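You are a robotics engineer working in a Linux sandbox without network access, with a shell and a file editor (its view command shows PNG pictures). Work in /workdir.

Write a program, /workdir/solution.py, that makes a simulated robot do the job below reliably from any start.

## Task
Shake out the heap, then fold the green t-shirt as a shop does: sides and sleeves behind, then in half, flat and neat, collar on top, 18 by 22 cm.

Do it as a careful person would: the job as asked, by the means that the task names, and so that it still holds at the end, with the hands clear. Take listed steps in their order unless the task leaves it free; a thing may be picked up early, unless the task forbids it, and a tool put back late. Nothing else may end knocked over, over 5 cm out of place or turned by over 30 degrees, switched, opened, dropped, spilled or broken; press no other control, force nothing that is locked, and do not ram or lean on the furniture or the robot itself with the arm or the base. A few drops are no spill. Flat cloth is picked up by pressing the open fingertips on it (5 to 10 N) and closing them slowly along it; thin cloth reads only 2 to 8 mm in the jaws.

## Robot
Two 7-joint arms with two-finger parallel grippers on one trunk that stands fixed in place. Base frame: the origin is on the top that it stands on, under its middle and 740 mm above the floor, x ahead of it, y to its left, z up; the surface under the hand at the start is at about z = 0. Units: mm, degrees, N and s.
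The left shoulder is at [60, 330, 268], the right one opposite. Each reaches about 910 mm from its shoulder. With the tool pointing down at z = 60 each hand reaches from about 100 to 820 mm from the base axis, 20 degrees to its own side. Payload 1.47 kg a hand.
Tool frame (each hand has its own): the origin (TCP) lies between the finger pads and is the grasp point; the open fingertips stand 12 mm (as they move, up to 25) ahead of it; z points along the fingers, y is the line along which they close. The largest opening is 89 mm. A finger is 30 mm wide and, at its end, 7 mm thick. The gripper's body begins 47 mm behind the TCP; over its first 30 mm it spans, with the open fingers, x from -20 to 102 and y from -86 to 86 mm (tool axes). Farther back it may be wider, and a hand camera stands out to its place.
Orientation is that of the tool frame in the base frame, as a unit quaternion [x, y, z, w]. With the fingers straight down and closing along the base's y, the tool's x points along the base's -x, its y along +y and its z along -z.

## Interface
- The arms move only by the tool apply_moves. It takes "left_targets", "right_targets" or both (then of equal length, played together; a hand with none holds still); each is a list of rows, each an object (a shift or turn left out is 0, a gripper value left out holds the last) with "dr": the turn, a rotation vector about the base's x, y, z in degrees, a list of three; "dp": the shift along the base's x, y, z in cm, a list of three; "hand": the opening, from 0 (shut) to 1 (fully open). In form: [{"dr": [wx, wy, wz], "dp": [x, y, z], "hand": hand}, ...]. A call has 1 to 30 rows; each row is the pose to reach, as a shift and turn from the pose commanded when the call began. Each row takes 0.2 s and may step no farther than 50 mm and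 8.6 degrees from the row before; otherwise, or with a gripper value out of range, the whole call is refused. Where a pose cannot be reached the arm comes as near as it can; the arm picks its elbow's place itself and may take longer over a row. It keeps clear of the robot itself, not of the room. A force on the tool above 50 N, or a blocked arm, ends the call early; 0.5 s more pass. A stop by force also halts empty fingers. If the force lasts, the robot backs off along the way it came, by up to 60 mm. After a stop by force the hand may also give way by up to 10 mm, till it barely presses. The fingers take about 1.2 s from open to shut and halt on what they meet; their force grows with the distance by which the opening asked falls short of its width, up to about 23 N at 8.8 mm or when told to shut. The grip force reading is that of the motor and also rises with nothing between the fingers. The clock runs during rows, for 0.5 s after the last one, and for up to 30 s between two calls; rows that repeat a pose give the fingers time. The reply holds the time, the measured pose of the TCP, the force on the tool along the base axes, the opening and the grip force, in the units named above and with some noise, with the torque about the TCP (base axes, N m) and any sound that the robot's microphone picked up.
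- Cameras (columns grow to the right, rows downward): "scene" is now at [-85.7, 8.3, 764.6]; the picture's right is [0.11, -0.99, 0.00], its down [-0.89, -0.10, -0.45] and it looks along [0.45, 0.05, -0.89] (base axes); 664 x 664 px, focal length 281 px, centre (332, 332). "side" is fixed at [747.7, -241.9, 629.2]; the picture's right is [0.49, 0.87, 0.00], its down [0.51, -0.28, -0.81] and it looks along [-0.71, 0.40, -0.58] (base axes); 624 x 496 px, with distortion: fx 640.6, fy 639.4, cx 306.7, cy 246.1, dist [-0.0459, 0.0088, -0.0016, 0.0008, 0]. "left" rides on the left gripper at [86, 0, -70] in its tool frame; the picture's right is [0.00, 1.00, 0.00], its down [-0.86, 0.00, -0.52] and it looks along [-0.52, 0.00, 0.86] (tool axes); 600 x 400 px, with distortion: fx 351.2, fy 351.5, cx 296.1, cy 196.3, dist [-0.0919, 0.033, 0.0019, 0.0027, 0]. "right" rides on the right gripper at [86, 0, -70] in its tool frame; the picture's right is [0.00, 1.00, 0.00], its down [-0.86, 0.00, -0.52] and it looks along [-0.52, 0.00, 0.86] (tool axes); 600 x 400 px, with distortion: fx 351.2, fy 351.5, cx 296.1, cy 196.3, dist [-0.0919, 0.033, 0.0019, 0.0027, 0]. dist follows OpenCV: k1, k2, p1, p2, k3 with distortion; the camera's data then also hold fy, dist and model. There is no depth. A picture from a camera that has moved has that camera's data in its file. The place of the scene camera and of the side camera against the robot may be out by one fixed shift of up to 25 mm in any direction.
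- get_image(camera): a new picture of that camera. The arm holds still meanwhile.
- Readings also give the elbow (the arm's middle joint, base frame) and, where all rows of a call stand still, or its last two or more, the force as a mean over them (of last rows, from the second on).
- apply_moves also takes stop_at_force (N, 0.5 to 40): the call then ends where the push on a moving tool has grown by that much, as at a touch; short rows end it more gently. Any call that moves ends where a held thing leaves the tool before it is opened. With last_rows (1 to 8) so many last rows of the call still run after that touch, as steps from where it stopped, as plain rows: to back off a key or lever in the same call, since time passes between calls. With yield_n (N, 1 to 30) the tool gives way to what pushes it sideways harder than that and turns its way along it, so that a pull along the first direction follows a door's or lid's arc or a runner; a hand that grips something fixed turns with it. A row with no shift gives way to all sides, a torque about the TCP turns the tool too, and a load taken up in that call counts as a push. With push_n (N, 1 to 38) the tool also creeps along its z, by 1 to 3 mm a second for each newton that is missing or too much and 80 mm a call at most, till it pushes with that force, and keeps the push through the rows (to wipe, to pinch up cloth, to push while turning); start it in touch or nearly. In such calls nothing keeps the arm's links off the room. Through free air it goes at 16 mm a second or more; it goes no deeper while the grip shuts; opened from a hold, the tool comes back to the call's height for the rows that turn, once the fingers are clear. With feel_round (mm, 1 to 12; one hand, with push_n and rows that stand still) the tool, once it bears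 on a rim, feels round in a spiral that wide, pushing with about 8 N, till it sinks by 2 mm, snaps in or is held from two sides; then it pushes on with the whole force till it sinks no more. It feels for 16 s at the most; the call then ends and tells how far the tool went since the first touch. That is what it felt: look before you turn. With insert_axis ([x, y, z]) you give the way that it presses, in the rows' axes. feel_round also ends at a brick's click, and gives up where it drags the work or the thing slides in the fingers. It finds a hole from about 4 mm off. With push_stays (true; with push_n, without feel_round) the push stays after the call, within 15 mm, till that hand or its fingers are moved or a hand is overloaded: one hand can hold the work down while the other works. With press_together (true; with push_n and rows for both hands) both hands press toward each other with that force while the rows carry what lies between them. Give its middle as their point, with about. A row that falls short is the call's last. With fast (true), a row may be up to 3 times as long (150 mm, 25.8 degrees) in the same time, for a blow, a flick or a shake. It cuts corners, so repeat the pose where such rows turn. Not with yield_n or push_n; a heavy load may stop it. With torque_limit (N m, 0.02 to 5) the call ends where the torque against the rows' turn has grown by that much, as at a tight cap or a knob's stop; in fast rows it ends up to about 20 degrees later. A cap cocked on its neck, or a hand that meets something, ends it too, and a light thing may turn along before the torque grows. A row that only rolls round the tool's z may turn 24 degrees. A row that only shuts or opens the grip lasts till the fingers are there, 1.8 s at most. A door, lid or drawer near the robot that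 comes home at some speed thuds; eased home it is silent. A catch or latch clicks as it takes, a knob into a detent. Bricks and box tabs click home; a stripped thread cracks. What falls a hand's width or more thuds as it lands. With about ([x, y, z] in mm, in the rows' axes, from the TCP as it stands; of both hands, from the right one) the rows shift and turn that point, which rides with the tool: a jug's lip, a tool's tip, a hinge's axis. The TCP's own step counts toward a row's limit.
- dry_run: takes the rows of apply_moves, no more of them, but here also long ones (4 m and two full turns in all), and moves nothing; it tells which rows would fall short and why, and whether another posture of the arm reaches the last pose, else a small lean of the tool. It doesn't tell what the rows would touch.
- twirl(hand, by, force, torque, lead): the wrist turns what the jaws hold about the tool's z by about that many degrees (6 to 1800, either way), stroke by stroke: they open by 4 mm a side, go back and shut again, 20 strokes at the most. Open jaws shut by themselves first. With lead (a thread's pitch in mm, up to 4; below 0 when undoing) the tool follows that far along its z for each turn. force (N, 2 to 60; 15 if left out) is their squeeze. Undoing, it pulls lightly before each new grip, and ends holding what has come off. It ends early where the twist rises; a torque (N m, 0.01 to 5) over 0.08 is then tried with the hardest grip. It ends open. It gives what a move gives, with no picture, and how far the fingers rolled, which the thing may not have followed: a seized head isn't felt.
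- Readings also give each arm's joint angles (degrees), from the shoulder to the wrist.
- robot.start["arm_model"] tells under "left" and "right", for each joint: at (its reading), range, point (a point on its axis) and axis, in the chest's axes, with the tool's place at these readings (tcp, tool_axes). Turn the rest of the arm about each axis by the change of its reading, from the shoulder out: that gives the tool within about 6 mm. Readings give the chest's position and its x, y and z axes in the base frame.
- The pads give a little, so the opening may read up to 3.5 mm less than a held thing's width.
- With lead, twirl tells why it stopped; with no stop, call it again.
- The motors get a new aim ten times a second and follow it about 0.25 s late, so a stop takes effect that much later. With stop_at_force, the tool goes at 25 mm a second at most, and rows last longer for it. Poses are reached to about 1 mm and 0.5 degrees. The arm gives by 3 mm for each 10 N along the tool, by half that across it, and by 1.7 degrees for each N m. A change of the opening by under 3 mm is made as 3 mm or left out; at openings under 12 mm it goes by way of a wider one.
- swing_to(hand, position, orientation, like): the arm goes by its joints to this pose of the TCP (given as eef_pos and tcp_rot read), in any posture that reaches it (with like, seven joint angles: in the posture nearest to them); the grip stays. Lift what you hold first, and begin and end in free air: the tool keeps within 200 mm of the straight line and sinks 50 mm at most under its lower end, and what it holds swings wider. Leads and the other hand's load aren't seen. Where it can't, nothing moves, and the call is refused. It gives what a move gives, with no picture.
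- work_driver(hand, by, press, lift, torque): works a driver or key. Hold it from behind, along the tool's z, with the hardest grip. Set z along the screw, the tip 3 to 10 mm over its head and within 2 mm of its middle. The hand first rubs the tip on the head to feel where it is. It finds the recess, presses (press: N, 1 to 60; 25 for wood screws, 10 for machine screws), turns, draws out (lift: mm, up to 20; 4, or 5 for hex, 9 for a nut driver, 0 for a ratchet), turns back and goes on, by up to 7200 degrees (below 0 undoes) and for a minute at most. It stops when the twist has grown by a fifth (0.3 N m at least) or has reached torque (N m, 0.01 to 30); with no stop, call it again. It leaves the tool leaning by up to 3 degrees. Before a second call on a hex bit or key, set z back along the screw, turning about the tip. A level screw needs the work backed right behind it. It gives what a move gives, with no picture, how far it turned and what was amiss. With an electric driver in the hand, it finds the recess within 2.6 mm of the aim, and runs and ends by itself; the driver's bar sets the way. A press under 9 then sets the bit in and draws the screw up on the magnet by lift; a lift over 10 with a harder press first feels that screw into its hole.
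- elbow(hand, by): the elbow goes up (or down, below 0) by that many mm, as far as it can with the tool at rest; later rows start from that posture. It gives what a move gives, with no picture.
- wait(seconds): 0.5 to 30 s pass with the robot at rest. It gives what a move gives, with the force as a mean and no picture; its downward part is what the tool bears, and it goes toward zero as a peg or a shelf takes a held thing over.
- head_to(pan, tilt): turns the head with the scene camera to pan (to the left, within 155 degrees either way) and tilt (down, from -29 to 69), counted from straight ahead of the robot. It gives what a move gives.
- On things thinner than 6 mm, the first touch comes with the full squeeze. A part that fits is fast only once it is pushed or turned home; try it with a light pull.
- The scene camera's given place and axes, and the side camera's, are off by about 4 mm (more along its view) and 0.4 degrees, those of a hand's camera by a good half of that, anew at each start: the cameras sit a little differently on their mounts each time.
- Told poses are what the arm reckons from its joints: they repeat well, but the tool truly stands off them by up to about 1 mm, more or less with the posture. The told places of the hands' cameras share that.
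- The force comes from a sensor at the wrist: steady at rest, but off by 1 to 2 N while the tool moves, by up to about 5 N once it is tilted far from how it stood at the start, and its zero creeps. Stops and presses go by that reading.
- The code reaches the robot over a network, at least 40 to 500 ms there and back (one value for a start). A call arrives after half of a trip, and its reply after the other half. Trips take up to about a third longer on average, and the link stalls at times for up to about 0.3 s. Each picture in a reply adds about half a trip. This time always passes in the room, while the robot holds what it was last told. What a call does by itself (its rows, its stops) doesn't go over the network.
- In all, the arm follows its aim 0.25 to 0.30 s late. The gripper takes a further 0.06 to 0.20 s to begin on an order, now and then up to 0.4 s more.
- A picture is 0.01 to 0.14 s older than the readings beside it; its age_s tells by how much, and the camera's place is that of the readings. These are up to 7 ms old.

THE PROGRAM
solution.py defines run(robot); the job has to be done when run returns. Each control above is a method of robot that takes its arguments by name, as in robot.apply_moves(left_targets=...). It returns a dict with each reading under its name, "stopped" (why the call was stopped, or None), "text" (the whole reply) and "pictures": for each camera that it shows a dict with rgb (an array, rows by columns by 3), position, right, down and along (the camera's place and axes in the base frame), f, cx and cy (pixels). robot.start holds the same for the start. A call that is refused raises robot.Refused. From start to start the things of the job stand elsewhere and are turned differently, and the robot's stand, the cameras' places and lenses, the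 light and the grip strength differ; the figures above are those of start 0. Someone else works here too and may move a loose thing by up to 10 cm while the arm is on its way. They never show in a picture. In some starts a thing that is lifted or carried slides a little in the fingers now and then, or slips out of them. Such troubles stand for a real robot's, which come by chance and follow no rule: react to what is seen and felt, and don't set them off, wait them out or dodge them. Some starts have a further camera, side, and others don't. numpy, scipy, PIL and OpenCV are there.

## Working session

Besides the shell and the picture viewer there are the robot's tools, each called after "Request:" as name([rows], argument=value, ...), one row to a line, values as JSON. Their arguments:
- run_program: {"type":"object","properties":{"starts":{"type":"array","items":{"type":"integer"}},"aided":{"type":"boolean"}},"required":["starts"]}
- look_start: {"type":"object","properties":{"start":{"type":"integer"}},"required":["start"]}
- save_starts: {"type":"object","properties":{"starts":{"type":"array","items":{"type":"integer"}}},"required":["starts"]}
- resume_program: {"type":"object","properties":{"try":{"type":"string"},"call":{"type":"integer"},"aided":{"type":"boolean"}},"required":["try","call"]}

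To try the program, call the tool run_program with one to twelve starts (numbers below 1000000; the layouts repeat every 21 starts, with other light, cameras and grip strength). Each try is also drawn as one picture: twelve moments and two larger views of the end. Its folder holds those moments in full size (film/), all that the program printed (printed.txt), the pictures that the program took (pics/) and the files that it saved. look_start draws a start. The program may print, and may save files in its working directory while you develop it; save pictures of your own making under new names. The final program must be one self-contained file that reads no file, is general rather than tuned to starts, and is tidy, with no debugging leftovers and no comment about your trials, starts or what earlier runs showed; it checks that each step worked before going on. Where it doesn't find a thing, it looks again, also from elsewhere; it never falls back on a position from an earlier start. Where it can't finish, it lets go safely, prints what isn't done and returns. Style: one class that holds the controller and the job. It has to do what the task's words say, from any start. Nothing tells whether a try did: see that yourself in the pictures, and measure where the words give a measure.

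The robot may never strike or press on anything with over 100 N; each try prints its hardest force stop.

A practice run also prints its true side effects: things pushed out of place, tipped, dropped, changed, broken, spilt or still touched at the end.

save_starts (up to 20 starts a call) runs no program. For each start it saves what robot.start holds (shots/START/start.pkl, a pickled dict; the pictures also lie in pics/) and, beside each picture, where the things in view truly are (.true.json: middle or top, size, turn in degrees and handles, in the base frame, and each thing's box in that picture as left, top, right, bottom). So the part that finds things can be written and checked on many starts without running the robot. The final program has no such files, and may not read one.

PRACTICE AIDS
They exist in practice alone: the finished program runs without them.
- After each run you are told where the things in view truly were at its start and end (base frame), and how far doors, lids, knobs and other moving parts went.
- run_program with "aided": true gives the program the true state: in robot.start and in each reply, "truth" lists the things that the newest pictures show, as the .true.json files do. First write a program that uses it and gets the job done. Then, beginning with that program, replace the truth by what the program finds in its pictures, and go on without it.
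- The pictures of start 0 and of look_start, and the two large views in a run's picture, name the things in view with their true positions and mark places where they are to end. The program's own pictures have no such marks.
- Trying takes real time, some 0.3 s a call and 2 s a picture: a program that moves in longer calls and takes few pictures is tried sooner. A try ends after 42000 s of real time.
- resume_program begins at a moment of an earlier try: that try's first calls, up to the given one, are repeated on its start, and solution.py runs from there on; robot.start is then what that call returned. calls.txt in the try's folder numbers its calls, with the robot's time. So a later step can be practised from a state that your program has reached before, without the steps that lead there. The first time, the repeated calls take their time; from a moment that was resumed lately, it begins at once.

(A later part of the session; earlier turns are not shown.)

View /workdir/v/a.png

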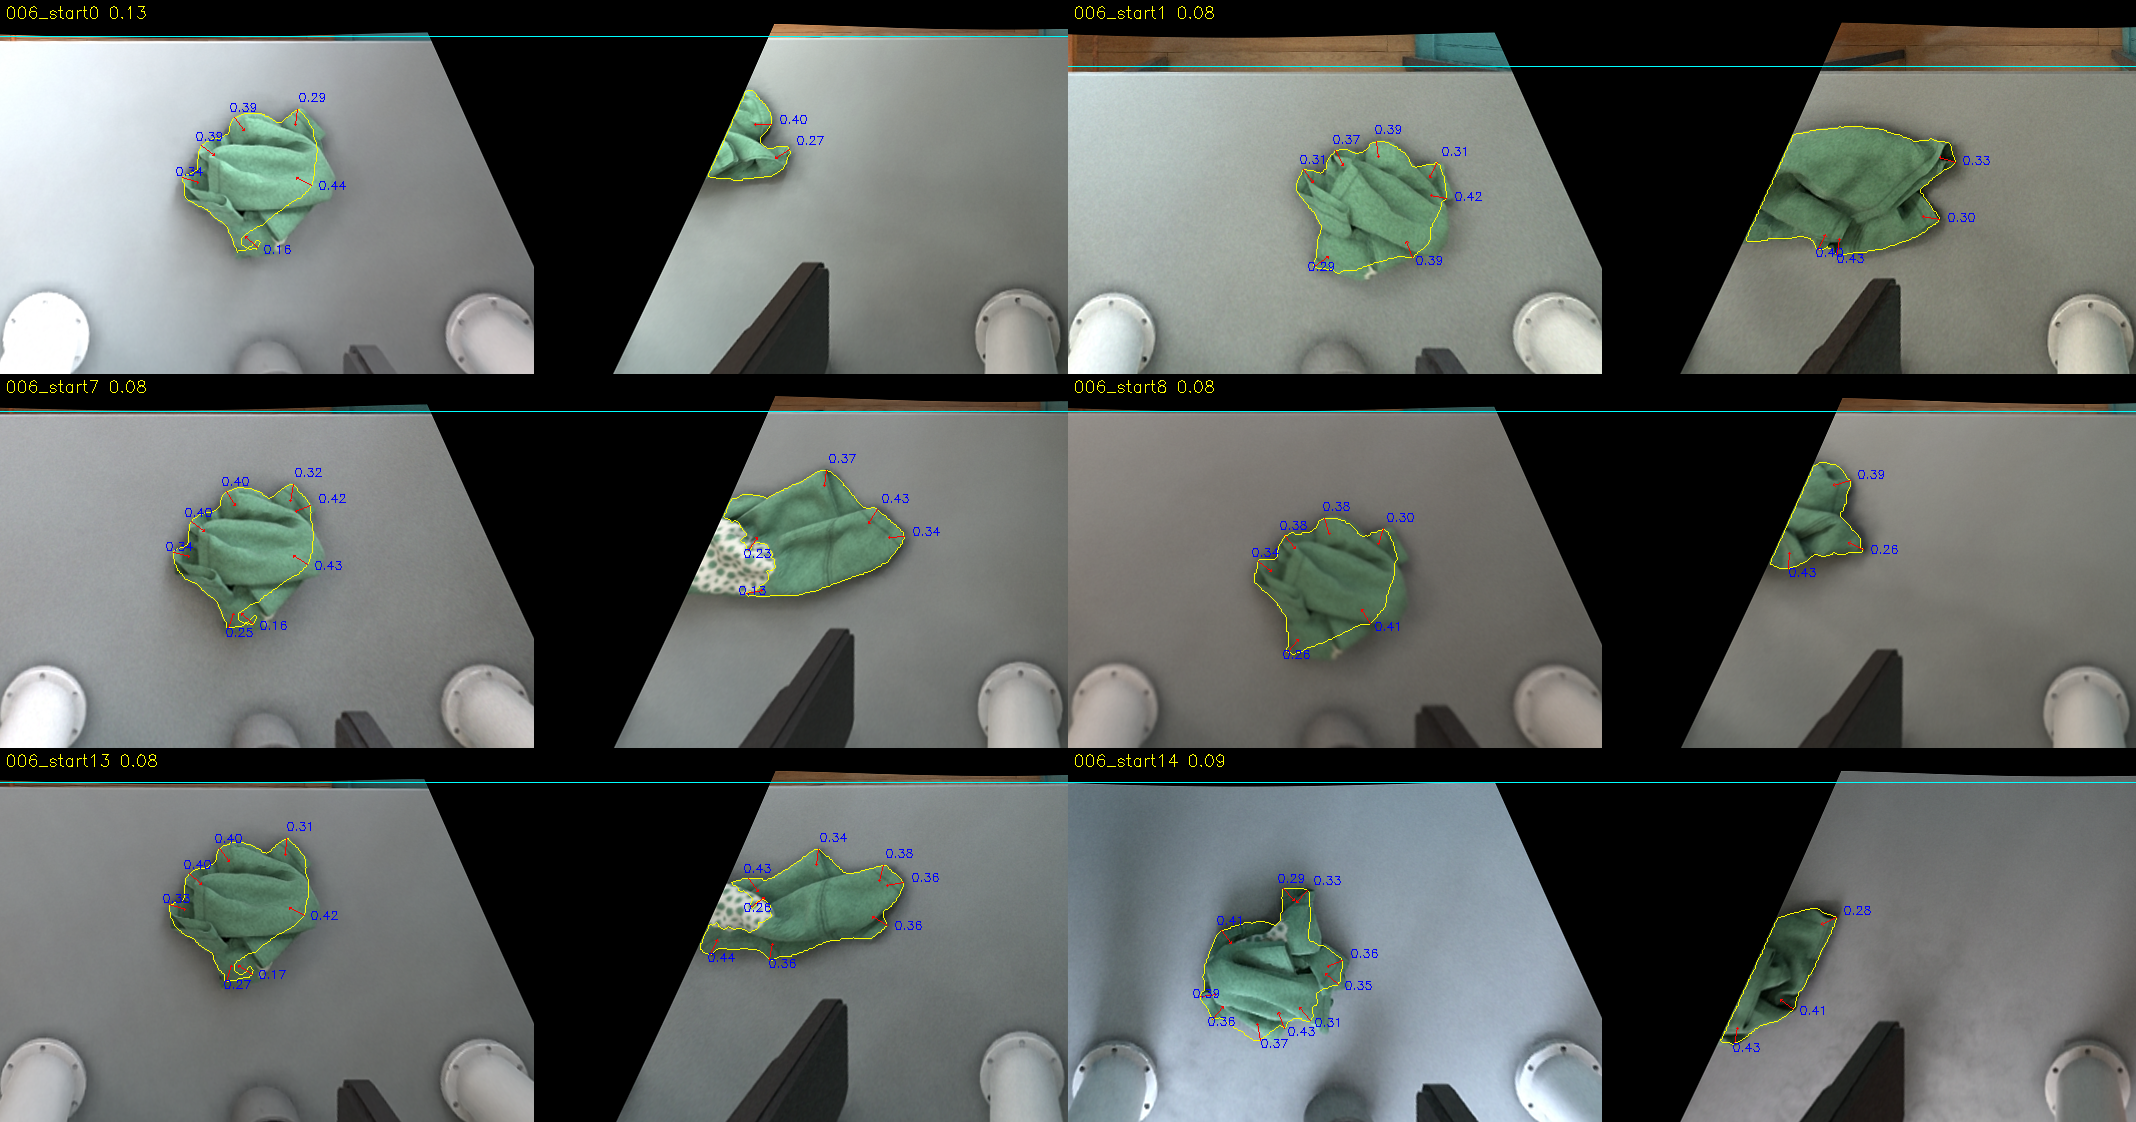

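```bash
cd /workdir && wc -l *.py && cat main.py
```

```text
   260 core.py
    51 dev.py
    69 exp2.py
   170 exp3.py
    40 exp_base.py
    36 fakebot.py
    31 kin.py
     5 lg.py
   748 main.py
    52 opt.py
    15 show.py
   799 solution.py
    29 t_cal.py
    15 t_col.py
     5 t_fake.py
    13 t_fake2.py
    17 t_fold.py
    18 t_lay.py
    31 t_leaf.py
    21 t_plan.py
    41 t_plan2.py
    35 t_vis.py
    36 util.py
  2537 total
"""Shakes out a heaped t-shirt, lays it on its front and folds it as a shop does.

A hand's pose is [x, y, z, yaw, lean_x, lean_y, gap]: the place of the shut fingertips (mm), the way the hand
camera stands out (degrees from the base's x; the fingers close across it), how far the wrist leans toward x and y
(degrees) and the opening (mm). A step maps hands to poses. The shirt's own axes are across (from its middle line)
and up (from its hem).
"""
import cv2
import numpy as np
from scipy import ndimage, optimize
from scipy.spatial.transform import Rotation

HANDS = ("left", "right")
SIDE = {"left": 1.0, "right": -1.0}
OTHER = {"left": "right", "right": "left"}
TIP = 24.5
FULL_GAP = 89.0
PINCH_GAP = 38.0
CELL = 2.0
WIDTH, LENGTH = 180.0, 220.0
HALF_OUTLINE = np.array([(0, 0), (157, 0), (157, 245), (180, 225), (224, 290), (145, 378), (54, 420), (0, 405)], float)
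HALF_BODY = HALF_OUTLINE[1, 0]
SHIRT_LENGTH = HALF_OUTLINE[:, 1].max()
MAST = np.array([(0, 0, 40, 58), (20, 0, 90, 45), (-80, 0, 780, 60)]
                + [(-15 - 65 * f, 0, 100 + 680 * f, 25) for f in np.linspace(0, 1, 16)], float)


class Trouble(Exception):
    """A step did not work."""


def unit(v):
    return np.asarray(v, float) / max(np.linalg.norm(v), 1e-9)


def heading(v):
    return np.degrees(np.arctan2(v[1], v[0]))


def toward(degrees):
    return np.array([np.cos(np.radians(degrees)), np.sin(np.radians(degrees))])


def pose(xy, z, yaw=0.0, lean=(0.0, 0.0), gap=0.0):
    return np.array([xy[0], xy[1], z, yaw, lean[0], lean[1], gap], float)


def changed(old, **parts):
    new = old.copy()
    for name, value in parts.items():
        new[{"x": 0, "y": 1, "xy": slice(0, 2), "z": 2, "yaw": 3, "lean": slice(4, 6), "gap": 6}[name]] = value
    return new


def tool_frame(p):
    turn = Rotation.from_rotvec([-p[5], p[4], 0.0], degrees=True) * Rotation.from_euler("zx", [-p[3], 180.0], degrees=True)
    return p[:3] - TIP * turn.as_matrix()[:, 2], turn


def trace(corners, spacing):
    """Evenly spaced points round a polygon."""
    ring = np.vstack([corners, corners[:1]])
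    way = np.r_[0.0, np.cumsum(np.linalg.norm(np.diff(ring, axis=0), axis=1))]
    at = np.arange(0.0, way[-1], spacing)
    return np.c_[np.interp(at, way, ring[:, 0]), np.interp(at, way, ring[:, 1])]


class ShirtFolder:
    def __init__(self, robot):
        self.robot = robot
        self.state = robot.start
        chest = np.array(self.state["chest position"], float)
        self.arm = {}
        for hand in HANDS:
            m = self.state["arm_model"][hand]
            self.arm[hand] = dict(at=np.array(m["at"]), range=np.array(m["range"]), points=np.array(m["point"]) + chest,
                                  axes=np.array([unit(a) for a in m["axis"]]), tcp=np.array(m["tcp"]) + chest,
                                  frame=np.array(m["tool_axes"]).T)
        self.aim = {hand: self.measured(hand) for hand in HANDS}
        self.X, self.Y = np.meshgrid(np.arange(-100.0, 620.0, CELL), np.arange(-480.0, 480.0, CELL), indexing="ij")
        self.table_end = None
        self.cloth = self.seen = None

    # ------------------------------------------------------------ readings

    def joints(self, hand):
        return np.array(self.state[hand + "_joint angles"], float)

    def force(self, hand):
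        return np.array(self.state[hand + "_contact_force"], float)

    def holds(self, hand):
        return self.aim[hand][6] == 0.0 and self.state[hand + "_gripper_width"] > 0.8

    def measured(self, hand):
        tcp = np.array(self.state[hand + "_eef_pos"], float)
        turn = Rotation.from_quat(self.state[hand + "_tcp_rot"])
        along = turn.as_matrix()[:, 2]
        lean = -unit(along[:2]) * np.degrees(np.arctan2(np.linalg.norm(along[:2]), -along[2]))
        yaw = heading((Rotation.from_rotvec([lean[1], -lean[0], 0.0], degrees=True) * turn).as_matrix()[:, 0])
        rough = heading(tcp - self.arm[hand]["points"][0]) + SIDE[hand] * self.joints(hand)[6]
        yaw += 360.0 * np.round((rough - yaw) / 360.0)
        return np.r_[tcp + TIP * along, yaw, lean, self.state[hand + "_gripper_width"]]

    # ------------------------------------------------------------ arm model

    def forward(self, hand, q):
        """Tool place, tool axes, joint points and joint axes for each posture in q."""
        arm, n = self.arm[hand], len(q)
        turns = Rotation.from_rotvec((np.radians(q - arm["at"])[:, :, None] * arm["axes"]).reshape(-1, 3))
        turns = turns.as_matrix().reshape(n, 7, 3, 3)
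        R, t = np.tile(np.eye(3), (n, 1, 1)), np.zeros((n, 3))
        points, axes = np.empty((n, 7, 3)), np.empty((n, 7, 3))
        for k, (point, axis) in enumerate(zip(arm["points"], arm["axes"])):
            points[:, k], axes[:, k] = R @ point + t, R @ axis
            R = R @ turns[:, k]
            t = points[:, k] - R @ point
        return R @ arm["tcp"] + t, R @ arm["frame"], points, axes

    def solve(self, hand, q, goal, rounds=2, swivel=None):
        """Least joint motion from each posture in q to the goal, and the miss; swivel also moves the elbow."""
        place, turn = tool_frame(goal)
        limits = self.arm[hand]["range"]
        for k in range(rounds + 1):
            tcp, R, points, axes = self.forward(hand, q)
            miss = np.c_[(place - tcp) / 1000.0, Rotation.from_matrix(turn.as_matrix() @ R.transpose(0, 2, 1)).as_rotvec()]
            if k == rounds:
                return q, np.linalg.norm(miss, axis=1) * 1000.0
            Jt = np.concatenate([np.cross(axes, tcp[:, None] - points) / 1000.0, axes], axis=2)
            J = Jt.transpose(0, 2, 1)
            step = np.degrees((Jt @ np.linalg.solve(J @ Jt + 1e-5 * np.eye(6), miss[:, :, None]))[:, :, 0])
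            step *= np.minimum(1.0, 30.0 / (np.abs(step).max(axis=1, keepdims=True) + 1e-9))
            if k == 0 and swivel is not None:
                free = np.linalg.svd(J)[2][:, -1]
                moved = (np.cross(axes[:, :3], points[:, 3:4] - points[:, :3]) * free[:, :3, None]).sum(axis=1)
                outward = np.cross(points[:, 4] - points[:, 1], points[:, 3] - points[:, 1])
                step += free * (np.sign((moved * outward).sum(axis=1)) * swivel)[:, None]
            q = np.clip(q + step, limits[:, 0], limits[:, 1])

    def room(self, hand, q):
        """How far the elbow keeps inside the space over the table, and the joints inside their ranges."""
        _, _, points, axes = self.forward(hand, q)
        elbow, axis = points[:, 3], axes[:, 3]
        bulk = 105.0 * np.abs(axis) + 48.0 * np.sqrt(np.maximum(1.0 - axis ** 2, 0.0))
        aside, ahead = SIDE[hand] * elbow[:, 1], elbow[:, 0] - bulk[:, 0]
        limits = self.arm[hand]["range"]
        return np.minimum.reduce([465.0 - aside - bulk[:, 1], ahead + 185.0, np.maximum(aside - bulk[:, 1] - 45.0, ahead - 20.0),
                                  5.0 * np.minimum(q - limits[:, 0], limits[:, 1] - q).min(axis=1)])

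    def body(self, hand, q):
        """Balls (x, y, z, radius) that cover the arm in each posture; the first six are its column."""
        tcp, R, p, a = self.forward(hand, q)
        x, y, z = R.transpose(2, 0, 1)
        forearm = a[:, 4] * np.sign((a[:, 4] * (p[:, 4] - p[:, 3])).sum(axis=1))[:, None]
        links = [(p[:, 1] * [1, 1, 0], p[:, 1], 58), (p[:, 1], p[:, 3], 52), (p[:, 3] - 55 * a[:, 3], p[:, 3] + 55 * a[:, 3], 50),
                 (p[:, 4] - 340 * forearm, p[:, 4], 46), (p[:, 4], tcp - 247 * z, 48), (tcp - 247 * z, tcp - 85 * z, 42),
                 (tcp - 70 * z, tcp - 70 * z + 82 * x, 25), (tcp - 45 * z - 48 * y, tcp - 45 * z + 48 * y, 22),
                 (tcp - 45 * z, tcp + 5 * z, 22)]
        return np.stack([np.c_[start + (end - start) * f, np.full(len(q), radius)]
                         for start, end, radius in links for f in np.linspace(0, 1, 6)], axis=1)

    @staticmethod
    def clearance(first, second):
        apart = np.linalg.norm(first[:, :, None, :3] - second[:, None, :, :3], axis=3)
        return (apart - first[:, :, None, 3] - second[:, None, :, 3]).min(axis=(1, 2))

    def follow(self, hand, q, poses):
        """The least room that each posture in q keeps on the way through the poses."""
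        margin = self.room(hand, q)
        for a, b in zip(poses[:-1], poses[1:]):
            n = int(np.ceil(max(np.linalg.norm((b - a)[:3]) / 50.0, abs(b[3] - a[3]) / 25.0, np.linalg.norm((b - a)[4:6]) / 10.0)))
            for k in range(1, n + 1):
                q, miss = self.solve(hand, q, a + (b - a) * k / n)
                margin = np.minimum.reduce([margin, self.room(hand, q), 60.0 - 15.0 * miss])
        return margin

    def check(self, rows):
        """Raises Trouble if the rows would take an arm to the other, the mast or out of its space."""
        count = len(next(iter(rows.values())))
        balls, margins = {}, {}
        for hand in HANDS:
            q, miss = [self.joints(hand)[None]], [np.zeros(1)]
            for goal in rows.get(hand, []):
                posture, short = self.solve(hand, q[-1], goal)
                q.append(posture)
                miss.append(short)
            q = np.vstack(q + q[-1:] * (count + 1 - len(q)))
            balls[hand] = self.body(hand, q)
            moving = balls[hand][:, 6:]
            margins[hand + " arm's reach"] = 12.0 - np.concatenate(miss)
            margins[hand + " elbow"] = self.room(hand, q) + 15.0
            margins[hand + " arm and the mast"] = self.clearance(moving, MAST[None]) - 3.0
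            margins[hand + " hand and its column"] = self.clearance(balls[hand][:, 30:], balls[hand][:1, :6]) - 3.0
            margins[hand + " arm's space"] = (np.minimum(625.0 - moving[..., 0], 485.0 - np.abs(moving[..., 1])) - moving[..., 3]).min(axis=1)
        margins["two arms"] = self.clearance(balls["left"], balls["right"]) - 8.0
        for name, margin in margins.items():
            if margin.min() < min(0.0, margin[0] - 3.0):
                raise Trouble("too little room for the %s (%.0f)" % (name, margin.min()))

    # ------------------------------------------------------------ motion

    def call(self, name, **arguments):
        try:
            self.state = getattr(self.robot, name)(**arguments)
        except self.robot.Refused as refusal:
            raise Trouble("a move was refused: %s" % refusal)
        return self.state

    def swing(self, hand, goal, q):
        place, turn = tool_frame(goal)
        stopped = self.call("swing_to", hand=hand, position=place.tolist(), orientation=turn.as_quat().tolist(), like=q.tolist())["stopped"]
        self.aim[hand] = np.r_[(self.measured(hand) if stopped else goal)[:6], self.aim[hand][6]]
        if stopped:
            raise Trouble(stopped)

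    def prepare(self, steps):
        """Swivels an elbow first if the coming steps would leave it too little room."""
        for hand in HANDS:
            poses = [self.aim[hand]] + [step[hand] for step in steps if hand in step]
            q = self.joints(hand)
            now = self.follow(hand, q[None], poses)[0]
            if len(poses) == 1 or now >= 3.0:
                continue
            pair, options = np.array([q, q]), [q]
            for _ in range(12):
                pair, miss = self.solve(hand, pair, poses[0], swivel=np.array([7.0, -7.0]))
                options += list(pair[miss < 3.0])
            options = np.array(options)
            margin = self.follow(hand, options, poses)
            other = self.body(OTHER[hand], self.joints(OTHER[hand])[None])
            margin[self.clearance(self.body(hand, options), other) < 10.0] = -np.inf
            best = np.argmax(np.minimum(margin, 30.0) - 0.1 * np.abs(options - q).max(axis=1))
            if margin[best] > max(now + 4.0, -40.0):
                self.swing(hand, poses[0], options[best])

    def move(self, steps, speed=45.0, rest=0, **options):
        """Plays the steps at speed mm a row, with rest still rows at the end."""
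        fast = speed > 49.0
        last = {hand: self.aim[hand] for step in steps for hand in step}
        rows = {hand: [] for hand in last}
        for step in steps:
            change = {hand: step.get(hand, last[hand]) - last[hand] for hand in last}
            n = max(int(np.ceil(max((np.linalg.norm(d[:3]) + 0.45 * np.linalg.norm(d[4:6])) / speed,
                                    np.linalg.norm(d[3:6]) / (18.0 if fast else 8.0), 1e-6))) for d in change.values())
            for hand, d in change.items():
                rows[hand] += [last[hand] + d * k / n for k in range(1, n + 1)]
                last[hand] = step.get(hand, last[hand])
        rows = {hand: poses[:-1] + [last[hand]] * (rest + 1) for hand, poses in rows.items()}
        self.check(rows)
        if fast:
            options["fast"] = True
        while len(next(iter(rows.values()))):
            count = min([30] + [k for hand in rows for k, p in enumerate(rows[hand]) if np.abs(p - self.aim[hand])[3:6].sum() > 170.0])
            for hand in rows:
                place0, turn0 = tool_frame(self.aim[hand])
                frames = [(tool_frame(p), p[6]) for p in rows[hand][:count]]
                options[hand + "_targets"] = [{"dp": ((place - place0) / 10.0).tolist(), "hand": float(np.clip(gap / FULL_GAP, 0, 1)),
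                                               "dr": (turn * turn0.inv()).as_rotvec(degrees=True).tolist()} for (place, turn), gap in frames]
            stopped = self.call("apply_moves", **options)["stopped"]
            for hand in rows:
                self.aim[hand], rows[hand] = rows[hand][:count][-1].copy(), rows[hand][count:]
            if stopped:
                for hand in HANDS:
                    self.aim[hand][:6] = self.measured(hand)[:6]
                if "stop_at_force" in options and "left the tool" not in stopped:
                    return
                raise Trouble(stopped)

    def eased(self, hand, p):
        """The pose, leaning away from the arm's own column as far as the elbow needs."""
        out = p[:2] - self.arm[hand]["points"][0, :2]
        need = np.interp(p[2], (0, 40, 100, 200, 300, 400, 480), (228, 255, 300, 340, 345, 310, 250))
        way = unit(unit(out) + (1.0, 0.0))
        lean = p[4:6].copy()
        while np.linalg.norm(out + 4.5 * lean) < need and np.linalg.norm(lean) < 38.0:
            lean += 0.5 * way
        return changed(p, lean=lean)

    def route(self, steps, start=None):
        """The steps cut into short ones, each leaning as the elbows need."""
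        last, route = dict(start or self.aim), []
        for step in steps:
            n = max(int(np.ceil(max(np.linalg.norm((p - last[hand])[:3]) / 80.0, 1e-6))) for hand, p in step.items())
< truncated lines 309-507 >
...irt hangs from the hands")
        return Y[0], np.where(cloth, z - Z, 0.0).max(axis=0), 9.0 * (cloth & ~green).sum()

    def locate(self, outline, origin, angle):
        """Fits an outline in the shirt's axes to the cloth; gives its origin, its axes and its misfit."""
        distance = CELL * (ndimage.distance_transform_edt(~self.cloth) - ndimage.distance_transform_edt(self.cloth))
        sure = ndimage.binary_erosion(self.seen, iterations=5)
        points = trace(outline, 8.0)

        def axes(angle):
            return np.array([toward(angle), toward(angle - 90.0)])

        def misses(fit):
            cells = ((fit[:2] + points @ axes(fit[2]) - (self.X[0, 0], self.Y[0, 0])) / CELL).T
            return ndimage.map_coordinates(distance, cells, order=1, mode="nearest") * ndimage.map_coordinates(sure, cells, order=0)

        fit = np.r_[origin, angle]
        for scale in (25.0, 5.0):
            fit = optimize.least_squares(misses, fit, loss="cauchy", f_scale=scale, diff_step=None, x_scale=(1.0, 1.0, 0.3), max_nfev=25).x
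        return fit[:2], axes(fit[2]), np.abs(misses(fit))

    # ------------------------------------------------------------ shaking out

    def shake(self, hands, drop):
        up = {hand: self.aim[hand] for hand in hands}
        down = {hand: changed(p, z=p[2] - drop) for hand, p in up.items()}
        self.move([down, down, up, up] * 2, speed=140.0, rest=3)
        self.confirm(hands)

    def pair(self, middle, z, span, turn=0.0, leans=((0, 0), (0, 0)), yaws=(-90.0, 90.0)):
        """A step with the hands span apart round a middle, their line turned from the base's y."""
        return {hand: pose(middle + SIDE[hand] * span / 2.0 * toward(90.0 + turn), z, yaw + turn, lean)
                for hand, lean, yaw in zip(HANDS, leans, yaws)}

    def pick_up(self):
        """Takes the heap by the tab that sticks out most; gives the hand that holds it."""
        choices = []
        for tip, into, share in self.tips():
            xy = tip + 13.0 * into
            for hand in HANDS:
                reach = np.linalg.norm(xy - self.arm[hand]["points"][0, :2])
                if np.linalg.norm(xy) > 135.0 and 250.0 < reach < 700.0 and xy[0] < self.table_end - 20.0:
                    choices.append((share + reach / 5000.0, hand, xy, into))
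        if not choices:
            raise Trouble("no edge of the shirt is in reach")
        _, hand, xy, into = min(choices, key=lambda choice: choice[0])
        self.step_aside(OTHER[hand])
        self.pinch({hand: self.grip_pose(hand, xy, into)}, hover=85.0)
        return hand

    def step_aside(self, hand):
        self.travel([{hand: pose((450.0, 310.0 * SIDE[hand]), 330.0)}])

    def trail_from_one(self, hand):
        """Shakes the shirt from one hand and trails it over the table, its lowest corner last."""
        s, p = SIDE[hand], self.aim[hand]
        top = pose((330.0, -70.0 * s), 590.0, 0.0, (-5.0, 35.0 * s))
        self.travel([{hand: changed(p, z=150.0, x=np.clip(p[0], 280.0, 380.0), y=0.5 * p[1], gap=0.0)}, {hand: top}], speed=80.0)
        self.shake([hand], 130.0)
        depth = min(self.hanging([hand])[1].max(), 540.0)
        touch = pose((320.0, -170.0 * s), depth, 0.0, (-10.0, 35.0 * s))
        self.travel([{hand: touch}, {hand: pose((320.0, 230.0 * s), max(depth - 370.0, 60.0))}], speed=48.0)
        self.confirm([hand])

    def stretch(self):
        """Lifts the shirt with both hands, draws it taut and shakes it; gives the span."""
        span = np.clip(np.linalg.norm(self.aim["left"][:2] - self.aim["right"][:2]), 230.0, 420.0)
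        yaws = [np.clip(self.aim[hand][3], *sorted((0.0, -60.0 * SIDE[hand]))) for hand in HANDS]
        lifted = {hand: changed(self.aim[hand], z=max(self.aim[hand][2], 70.0)) for hand in HANDS}
        self.travel([lifted, self.pair((400.0, 0.0), 490.0, max(0.85 * span, 230.0), yaws=yaws)], speed=80.0)
        self.confirm(HANDS)
        self.move([self.pair((400.0, 0.0), 490.0, 480.0, yaws=yaws)], speed=10.0, stop_at_force=2.5)
        span = self.aim["left"][1] - self.aim["right"][1] - 16.0
        self.move([self.pair((400.0, 0.0), 490.0, span, yaws=yaws)])
        self.shake(HANDS, 110.0)
        return span

    def trail_from_both(self, depth):
        """Trails the hanging shirt away from the robot, so that its lowest part lies flat near the robot."""
        end = min(self.table_end - 40.0, 450.0)
        way = [(205.0, depth + 20.0), (end, max(depth - (end - 205.0) + 45.0, 60.0)), (end, 30.0)]
        self.travel([{hand: changed(self.aim[hand], x=x, z=z) for hand in HANDS} for x, z in way[:1]], speed=60.0, rest=1)
        self.travel([{hand: changed(self.aim[hand], x=x, z=z, lean=(0, 0)) for hand in HANDS} for x, z in way[1:]], speed=42.0)
        self.confirm(HANDS)

    def take_tail(self, hand, way):
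        """Pinches the corner that lies farthest along the given way."""
        tips = [tip for tip in self.tips() if np.linalg.norm(tip[0] - self.aim[OTHER[hand]][:2]) > 170.0]
        if not tips:
            raise Trouble("no corner of the shirt lies free")
        tip, into, _ = max(tips, key=lambda tip: tip[0] @ way - 150.0 * tip[2])
        self.pinch({hand: self.grip_pose(hand, tip + 16.0 * into, into)}, hover=50.0)

    def open_up(self):
        """Goes from corner to corner until both hands hold the hem."""
        older = self.pick_up()
        self.trail_from_one(older)
        self.survey([OTHER[older]])
        self.take_tail(OTHER[older], np.array([0.0, -SIDE[older]]))
        for _ in range(7):
            span = self.stretch()
            places, depths, _ = self.hanging(HANDS)
            hand = self.hand_to_move(span, places, depths, older)
            if hand is None:
                return span
            self.trail_from_both(min(depths.max(), 430.0))
            self.release({hand: (10.0, 10.0 * SIDE[hand])})
            self.survey([hand])
            older = OTHER[hand]
            if self.find_hem():
                self.release({older: (10.0, 10.0 * SIDE[older])})
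                self.survey()
                return self.take_hem()
            self.take_tail(hand, np.array([-1.0, 0.0]))
        raise Trouble("the hem did not come free")

    def hand_to_move(self, span, places, depths, older):
        return older

    def take_hem(self):
        """Pinches both hem corners and lifts the shirt by them; gives the span."""
        hem = self.find_hem()
        if not hem:
            raise Trouble("the hem does not lie free")
        a, b, up = hem
        if (a - b) @ (-0.3, 1.0) < 0.0:
            a, b = b, a
        turn = (heading(a - b) + 90.0) % 360.0 - 180.0
        grips = {hand: self.grip_pose(hand, corner - 18.0 * SIDE[hand] * unit(a - b) + 15.0 * up, up, turn - 90.0 * SIDE[hand])
                 for hand, corner in zip(HANDS, (a, b))}
        span = 2.0 * HALF_BODY - 34.0
        middle = (a + b) / 2.0
        lift = [self.pair(middle + ((380.0, 0.0) - middle) * f, 60.0 + 430.0 * f, span, turn * (1.0 - f)) for f in np.linspace(0, 1, 5)]
        self.pinch(grips, then=self.route(lift, grips))
        self.travel(lift, speed=80.0)
        self.confirm(HANDS)
        self.move([self.pair((380.0, 0.0), 530.0, span)])
        self.shake(HANDS, 90.0)
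        return span

    def lay_out(self, span):
        """Lays the shirt that hangs by its hem across the table, front down, the hem to the left."""
        self.travel([self.pair((380.0, 0.0), 470.0, span)], rest=1)
        turn = -90.0 if self.hanging(HANDS)[2] > 3500.0 else 90.0
        if turn < 0.0:
            half, full, end = np.array([((0, 12), (25, 22)), ((0, 39), (25, 24)), ((0, 8), (10, 0))], float)
        else:
            half, full, end = np.array([((6, 0), (3, 0)), ((0, 28), (0, 0)), ((12, -10), (2, 0))], float)

        def step(middle, z, share, leans, lag):
            yaws = [-90.0 * SIDE[hand] - (lag * turn if SIDE[hand] * turn < 0.0 else 0.0) for hand in HANDS]
            return self.pair(middle, z, span, turn * share, leans, yaws)

        x, y = 325.0, 172.0
        swing = [step((380.0 + (x - 365.0) * f * f, (y - 445.0) * f), 470.0 - 25.0 * f, f,
                      2.0 * f * half if f <= 0.5 else half + (full - half) * (2.0 * f - 1.0), 0.15 * f * f) for f in np.linspace(0, 1, 7)[1:]]
        down = [step((x + 8.0, y - 400.0), 375.0, 1.0, 0.85 * full + 0.15 * end, 0.13), step((x, y - 25.0), 15.0, 1.0, end, 0.05),
                step((x, y), 8.0, 1.0, end, 0.05)]
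        self.prepare(swing + down)
        self.move(swing, speed=48.0, rest=1)
        self.move(down, speed=40.0)
        self.confirm(HANDS)
        self.release({hand: (20.0, 20.0) for hand in HANDS})
        back = [self.pair((x + 50.0, 110.0), 130.0, 300.0, 0.8 * turn, ((12, 0), (12, 0))), self.pair((390.0, 20.0), 300.0, 320.0, 0.4 * turn)]
        self.travel(back)

    # ------------------------------------------------------------ folding

    @staticmethod
    def outline(near=-np.inf, far=np.inf):
        """The shirt's outline with its sides folded in at these lines."""
        whole = np.vstack([HALF_OUTLINE, HALF_OUTLINE[-2:0:-1] * (-1.0, 1.0)])
        points = trace(whole, 4.0)
        points = points[(points[:, 0] > near) & (points[:, 0] < far)]
        return points

    def fold_side(self, side, origin, axes, line, middle_x):
        """Draws the shirt by one side until its middle lies at middle_x, then folds that side in at the line."""
        own = (self.cloth_points() - origin) @ axes.T
        corner = own[np.argmax(side * own[:, 0] - own[:, 1])]
        upper = own[own[:, 1] > 0.55 * SHIRT_LENGTH]
        sleeve = upper[side * upper[:, 0] > (side * upper[:, 0]).max() - 6.0].mean(axis=0)
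        inset = PINCH_GAP / 2.0 - 3.0
        spots = {"left": corner + (-side * inset, 17.0), "right": sleeve - (side * inset, 0.0)}
        if side > 0.0:
            spots["right"][0] -= max((origin + spots["right"] @ axes)[0] + PINCH_GAP / 2.0 + 8.0 - self.table_end, 0.0)
        grips = {hand: self.grip_pose(hand, origin + spot @ axes, axes[0], -90.0 * SIDE[hand]) for hand, spot in spots.items()}
        pull = max(side * (middle_x - (origin + 200.0 * axes[1])[0]), 0.0) + PINCH_GAP / 2.0
        leans = {(-1.0, "left"): ((16, -18), (24, -8), (30, 0), (self.LEAN, 0)), (-1.0, "right"): ((38, -12), (38, 5), (32, 10), (self.LEAN, 0)),
                 (1.0, "left"): ((0, 0), (0, 0), (-8, -4), (-0.6 * self.LEAN, -8)), (1.0, "right"): ((0, 0), (0, 0), (-8, 4), (-0.6 * self.LEAN, 8))}
        steps = [{}, {}, {}, {}]
        for hand, spot in spots.items():
            flap = side * (spot[0] - line) - PINCH_GAP / 2.0
            way = ((flap, 10.0), (0.45 * flap, 8.0 + 0.85 * self.RISE * flap), (-0.35 * flap, 10.0 + self.RISE * flap), (3.0 - flap, 10.0))
            for step, (out, z), lean in zip(steps, way, leans[side, hand]):
                step[hand] = pose(origin + (line + side * (pull + out), spot[1]) @ axes, z, grips[hand][3], lean)
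        self.pinch(grips, then=steps)
        self.move(steps[:1], speed=25.0)
        self.note()
        self.move(steps[1:], speed=25.0)
        self.confirm(HANDS)
        self.note()
        self.release({hand: -30.0 * side * axes[0] for hand in HANDS})
        return origin + side * pull * axes[0]

    def strip(self):
        """The rectangle round the cloth: its middle, its axes (across, up) and its size."""
        points = self.cloth_points()
        middle, size, angle = cv2.minAreaRect(points.astype(np.float32))
        axes = np.array([toward((angle + 45.0) % 90.0 - 45.0), toward((angle + 45.0) % 90.0 - 135.0)])
        return np.array(middle), axes, np.ptp(points @ axes.T, axis=0)

    def fold_in_half(self):
        """Carries the collar end over onto the hem."""
        middle, axes, size = self.strip()
        own = (self.cloth_points() - middle) @ axes.T
        leans = {"left": ((8, 0), (16, -5), (14, 0), (4, 14)), "right": ((8, 0), (12, 0), (5, -3), (-10, -4))}
        grips, steps = {}, [{}, {}, {}]
        centre = np.mean(np.percentile(own[:, 0], (2, 98)))
        for hand in HANDS:
            across = centre + 68.0 * SIDE[hand]
            column = own[np.abs(own[:, 0] - across) < 12.0, 1]
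            start = column.max() - 5.0 - (PINCH_GAP / 2.0 - 3.0)
            yaw = heading(axes[0]) + (0.0 if hand == "left" else 180.0)
            grips[hand] = pose(middle + (across, start) @ axes, 3.0, yaw, leans[hand][0][0] * axes[0], PINCH_GAP)
            end = own[:, 1].min() + (own[:, 1].max() - start) + PINCH_GAP / 2.0
            for step, (share, z), lean in zip(steps, ((0.25, 10.0 + 170.0 * self.HRISE), (0.65, 15.0 + 180.0 * self.HRISE), (1.0, 22.0)), leans[hand][1:]):
                step[hand] = pose(middle + (across, start + share * (end - start)) @ axes, z, yaw, lean)
        self.travel([{"right": pose((400.0, -170.0), 260.0, 90.0, gap=PINCH_GAP)},
                     {"right": changed(grips["right"], x=grips["right"][0] + 35.0, y=-170.0, z=100.0)}])
        self.pinch(grips, steps, high={"left": changed(grips["left"], x=grips["left"][0] + 70.0, y=-150.0, z=120.0, lean=(14, 0))})
        self.move(steps[:2], speed=30.0)
        self.note()
        self.move(steps[2:], speed=30.0)
        self.confirm(HANDS)
        self.note()
        self.release({"left": (8.0, 30.0), "right": (-8.0, 12.0)})
        self.travel([{"left": pose((440.0, 220.0), 130.0, 0.0, (0, 10), 46.0), "right": pose((260.0, 0.0), 130.0, 150.0, gap=46.0)}])

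    def fold(self):
        self.survey()
        origin, axes, misfit = self.locate(self.outline(), (325.0, 187.0), 0.0)
        print("flat", origin.round(), axes[0].round(3), misfit.mean().round(1), misfit.max().round(), self.print_area)
        origin = self.fold_side(-1.0, origin, axes, -WIDTH / 2.0, np.clip(self.table_end - 215.0, 235.0, 300.0))
        self.survey()
        origin, axes, misfit = self.locate(self.outline(-WIDTH / 2.0), origin, heading(axes[0]))
        own = (self.cloth_points() - origin) @ axes.T
        edge = np.median([own[np.abs(own[:, 1] - up) < 5.0, 0].min() for up in np.arange(40.0, 380.0, 20.0)])
        print("one side", origin.round(), axes[0].round(3), misfit.mean().round(1), misfit.max().round(), "edge", round(edge))
        self.fold_side(1.0, origin, axes, edge + WIDTH, min(self.table_end - 108.0, 330.0))
        self.survey()
        print("strip", *[np.round(v, 2) for v in self.strip()])
        self.fold_in_half()
        self.survey()
        print("folded", *[np.round(v, 2) for v in self.strip()], self.print_area)

    def run(self):
        self.get_ready()
        for _ in range(self.ATTEMPTS):
            try:
                self.survey()
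                self.lay_out(self.take_hem() if self.find_hem() else self.open_up())
                self.fold()
                return
            except Trouble as trouble:
                print("Starting again:", trouble)
                self.put_down()
```

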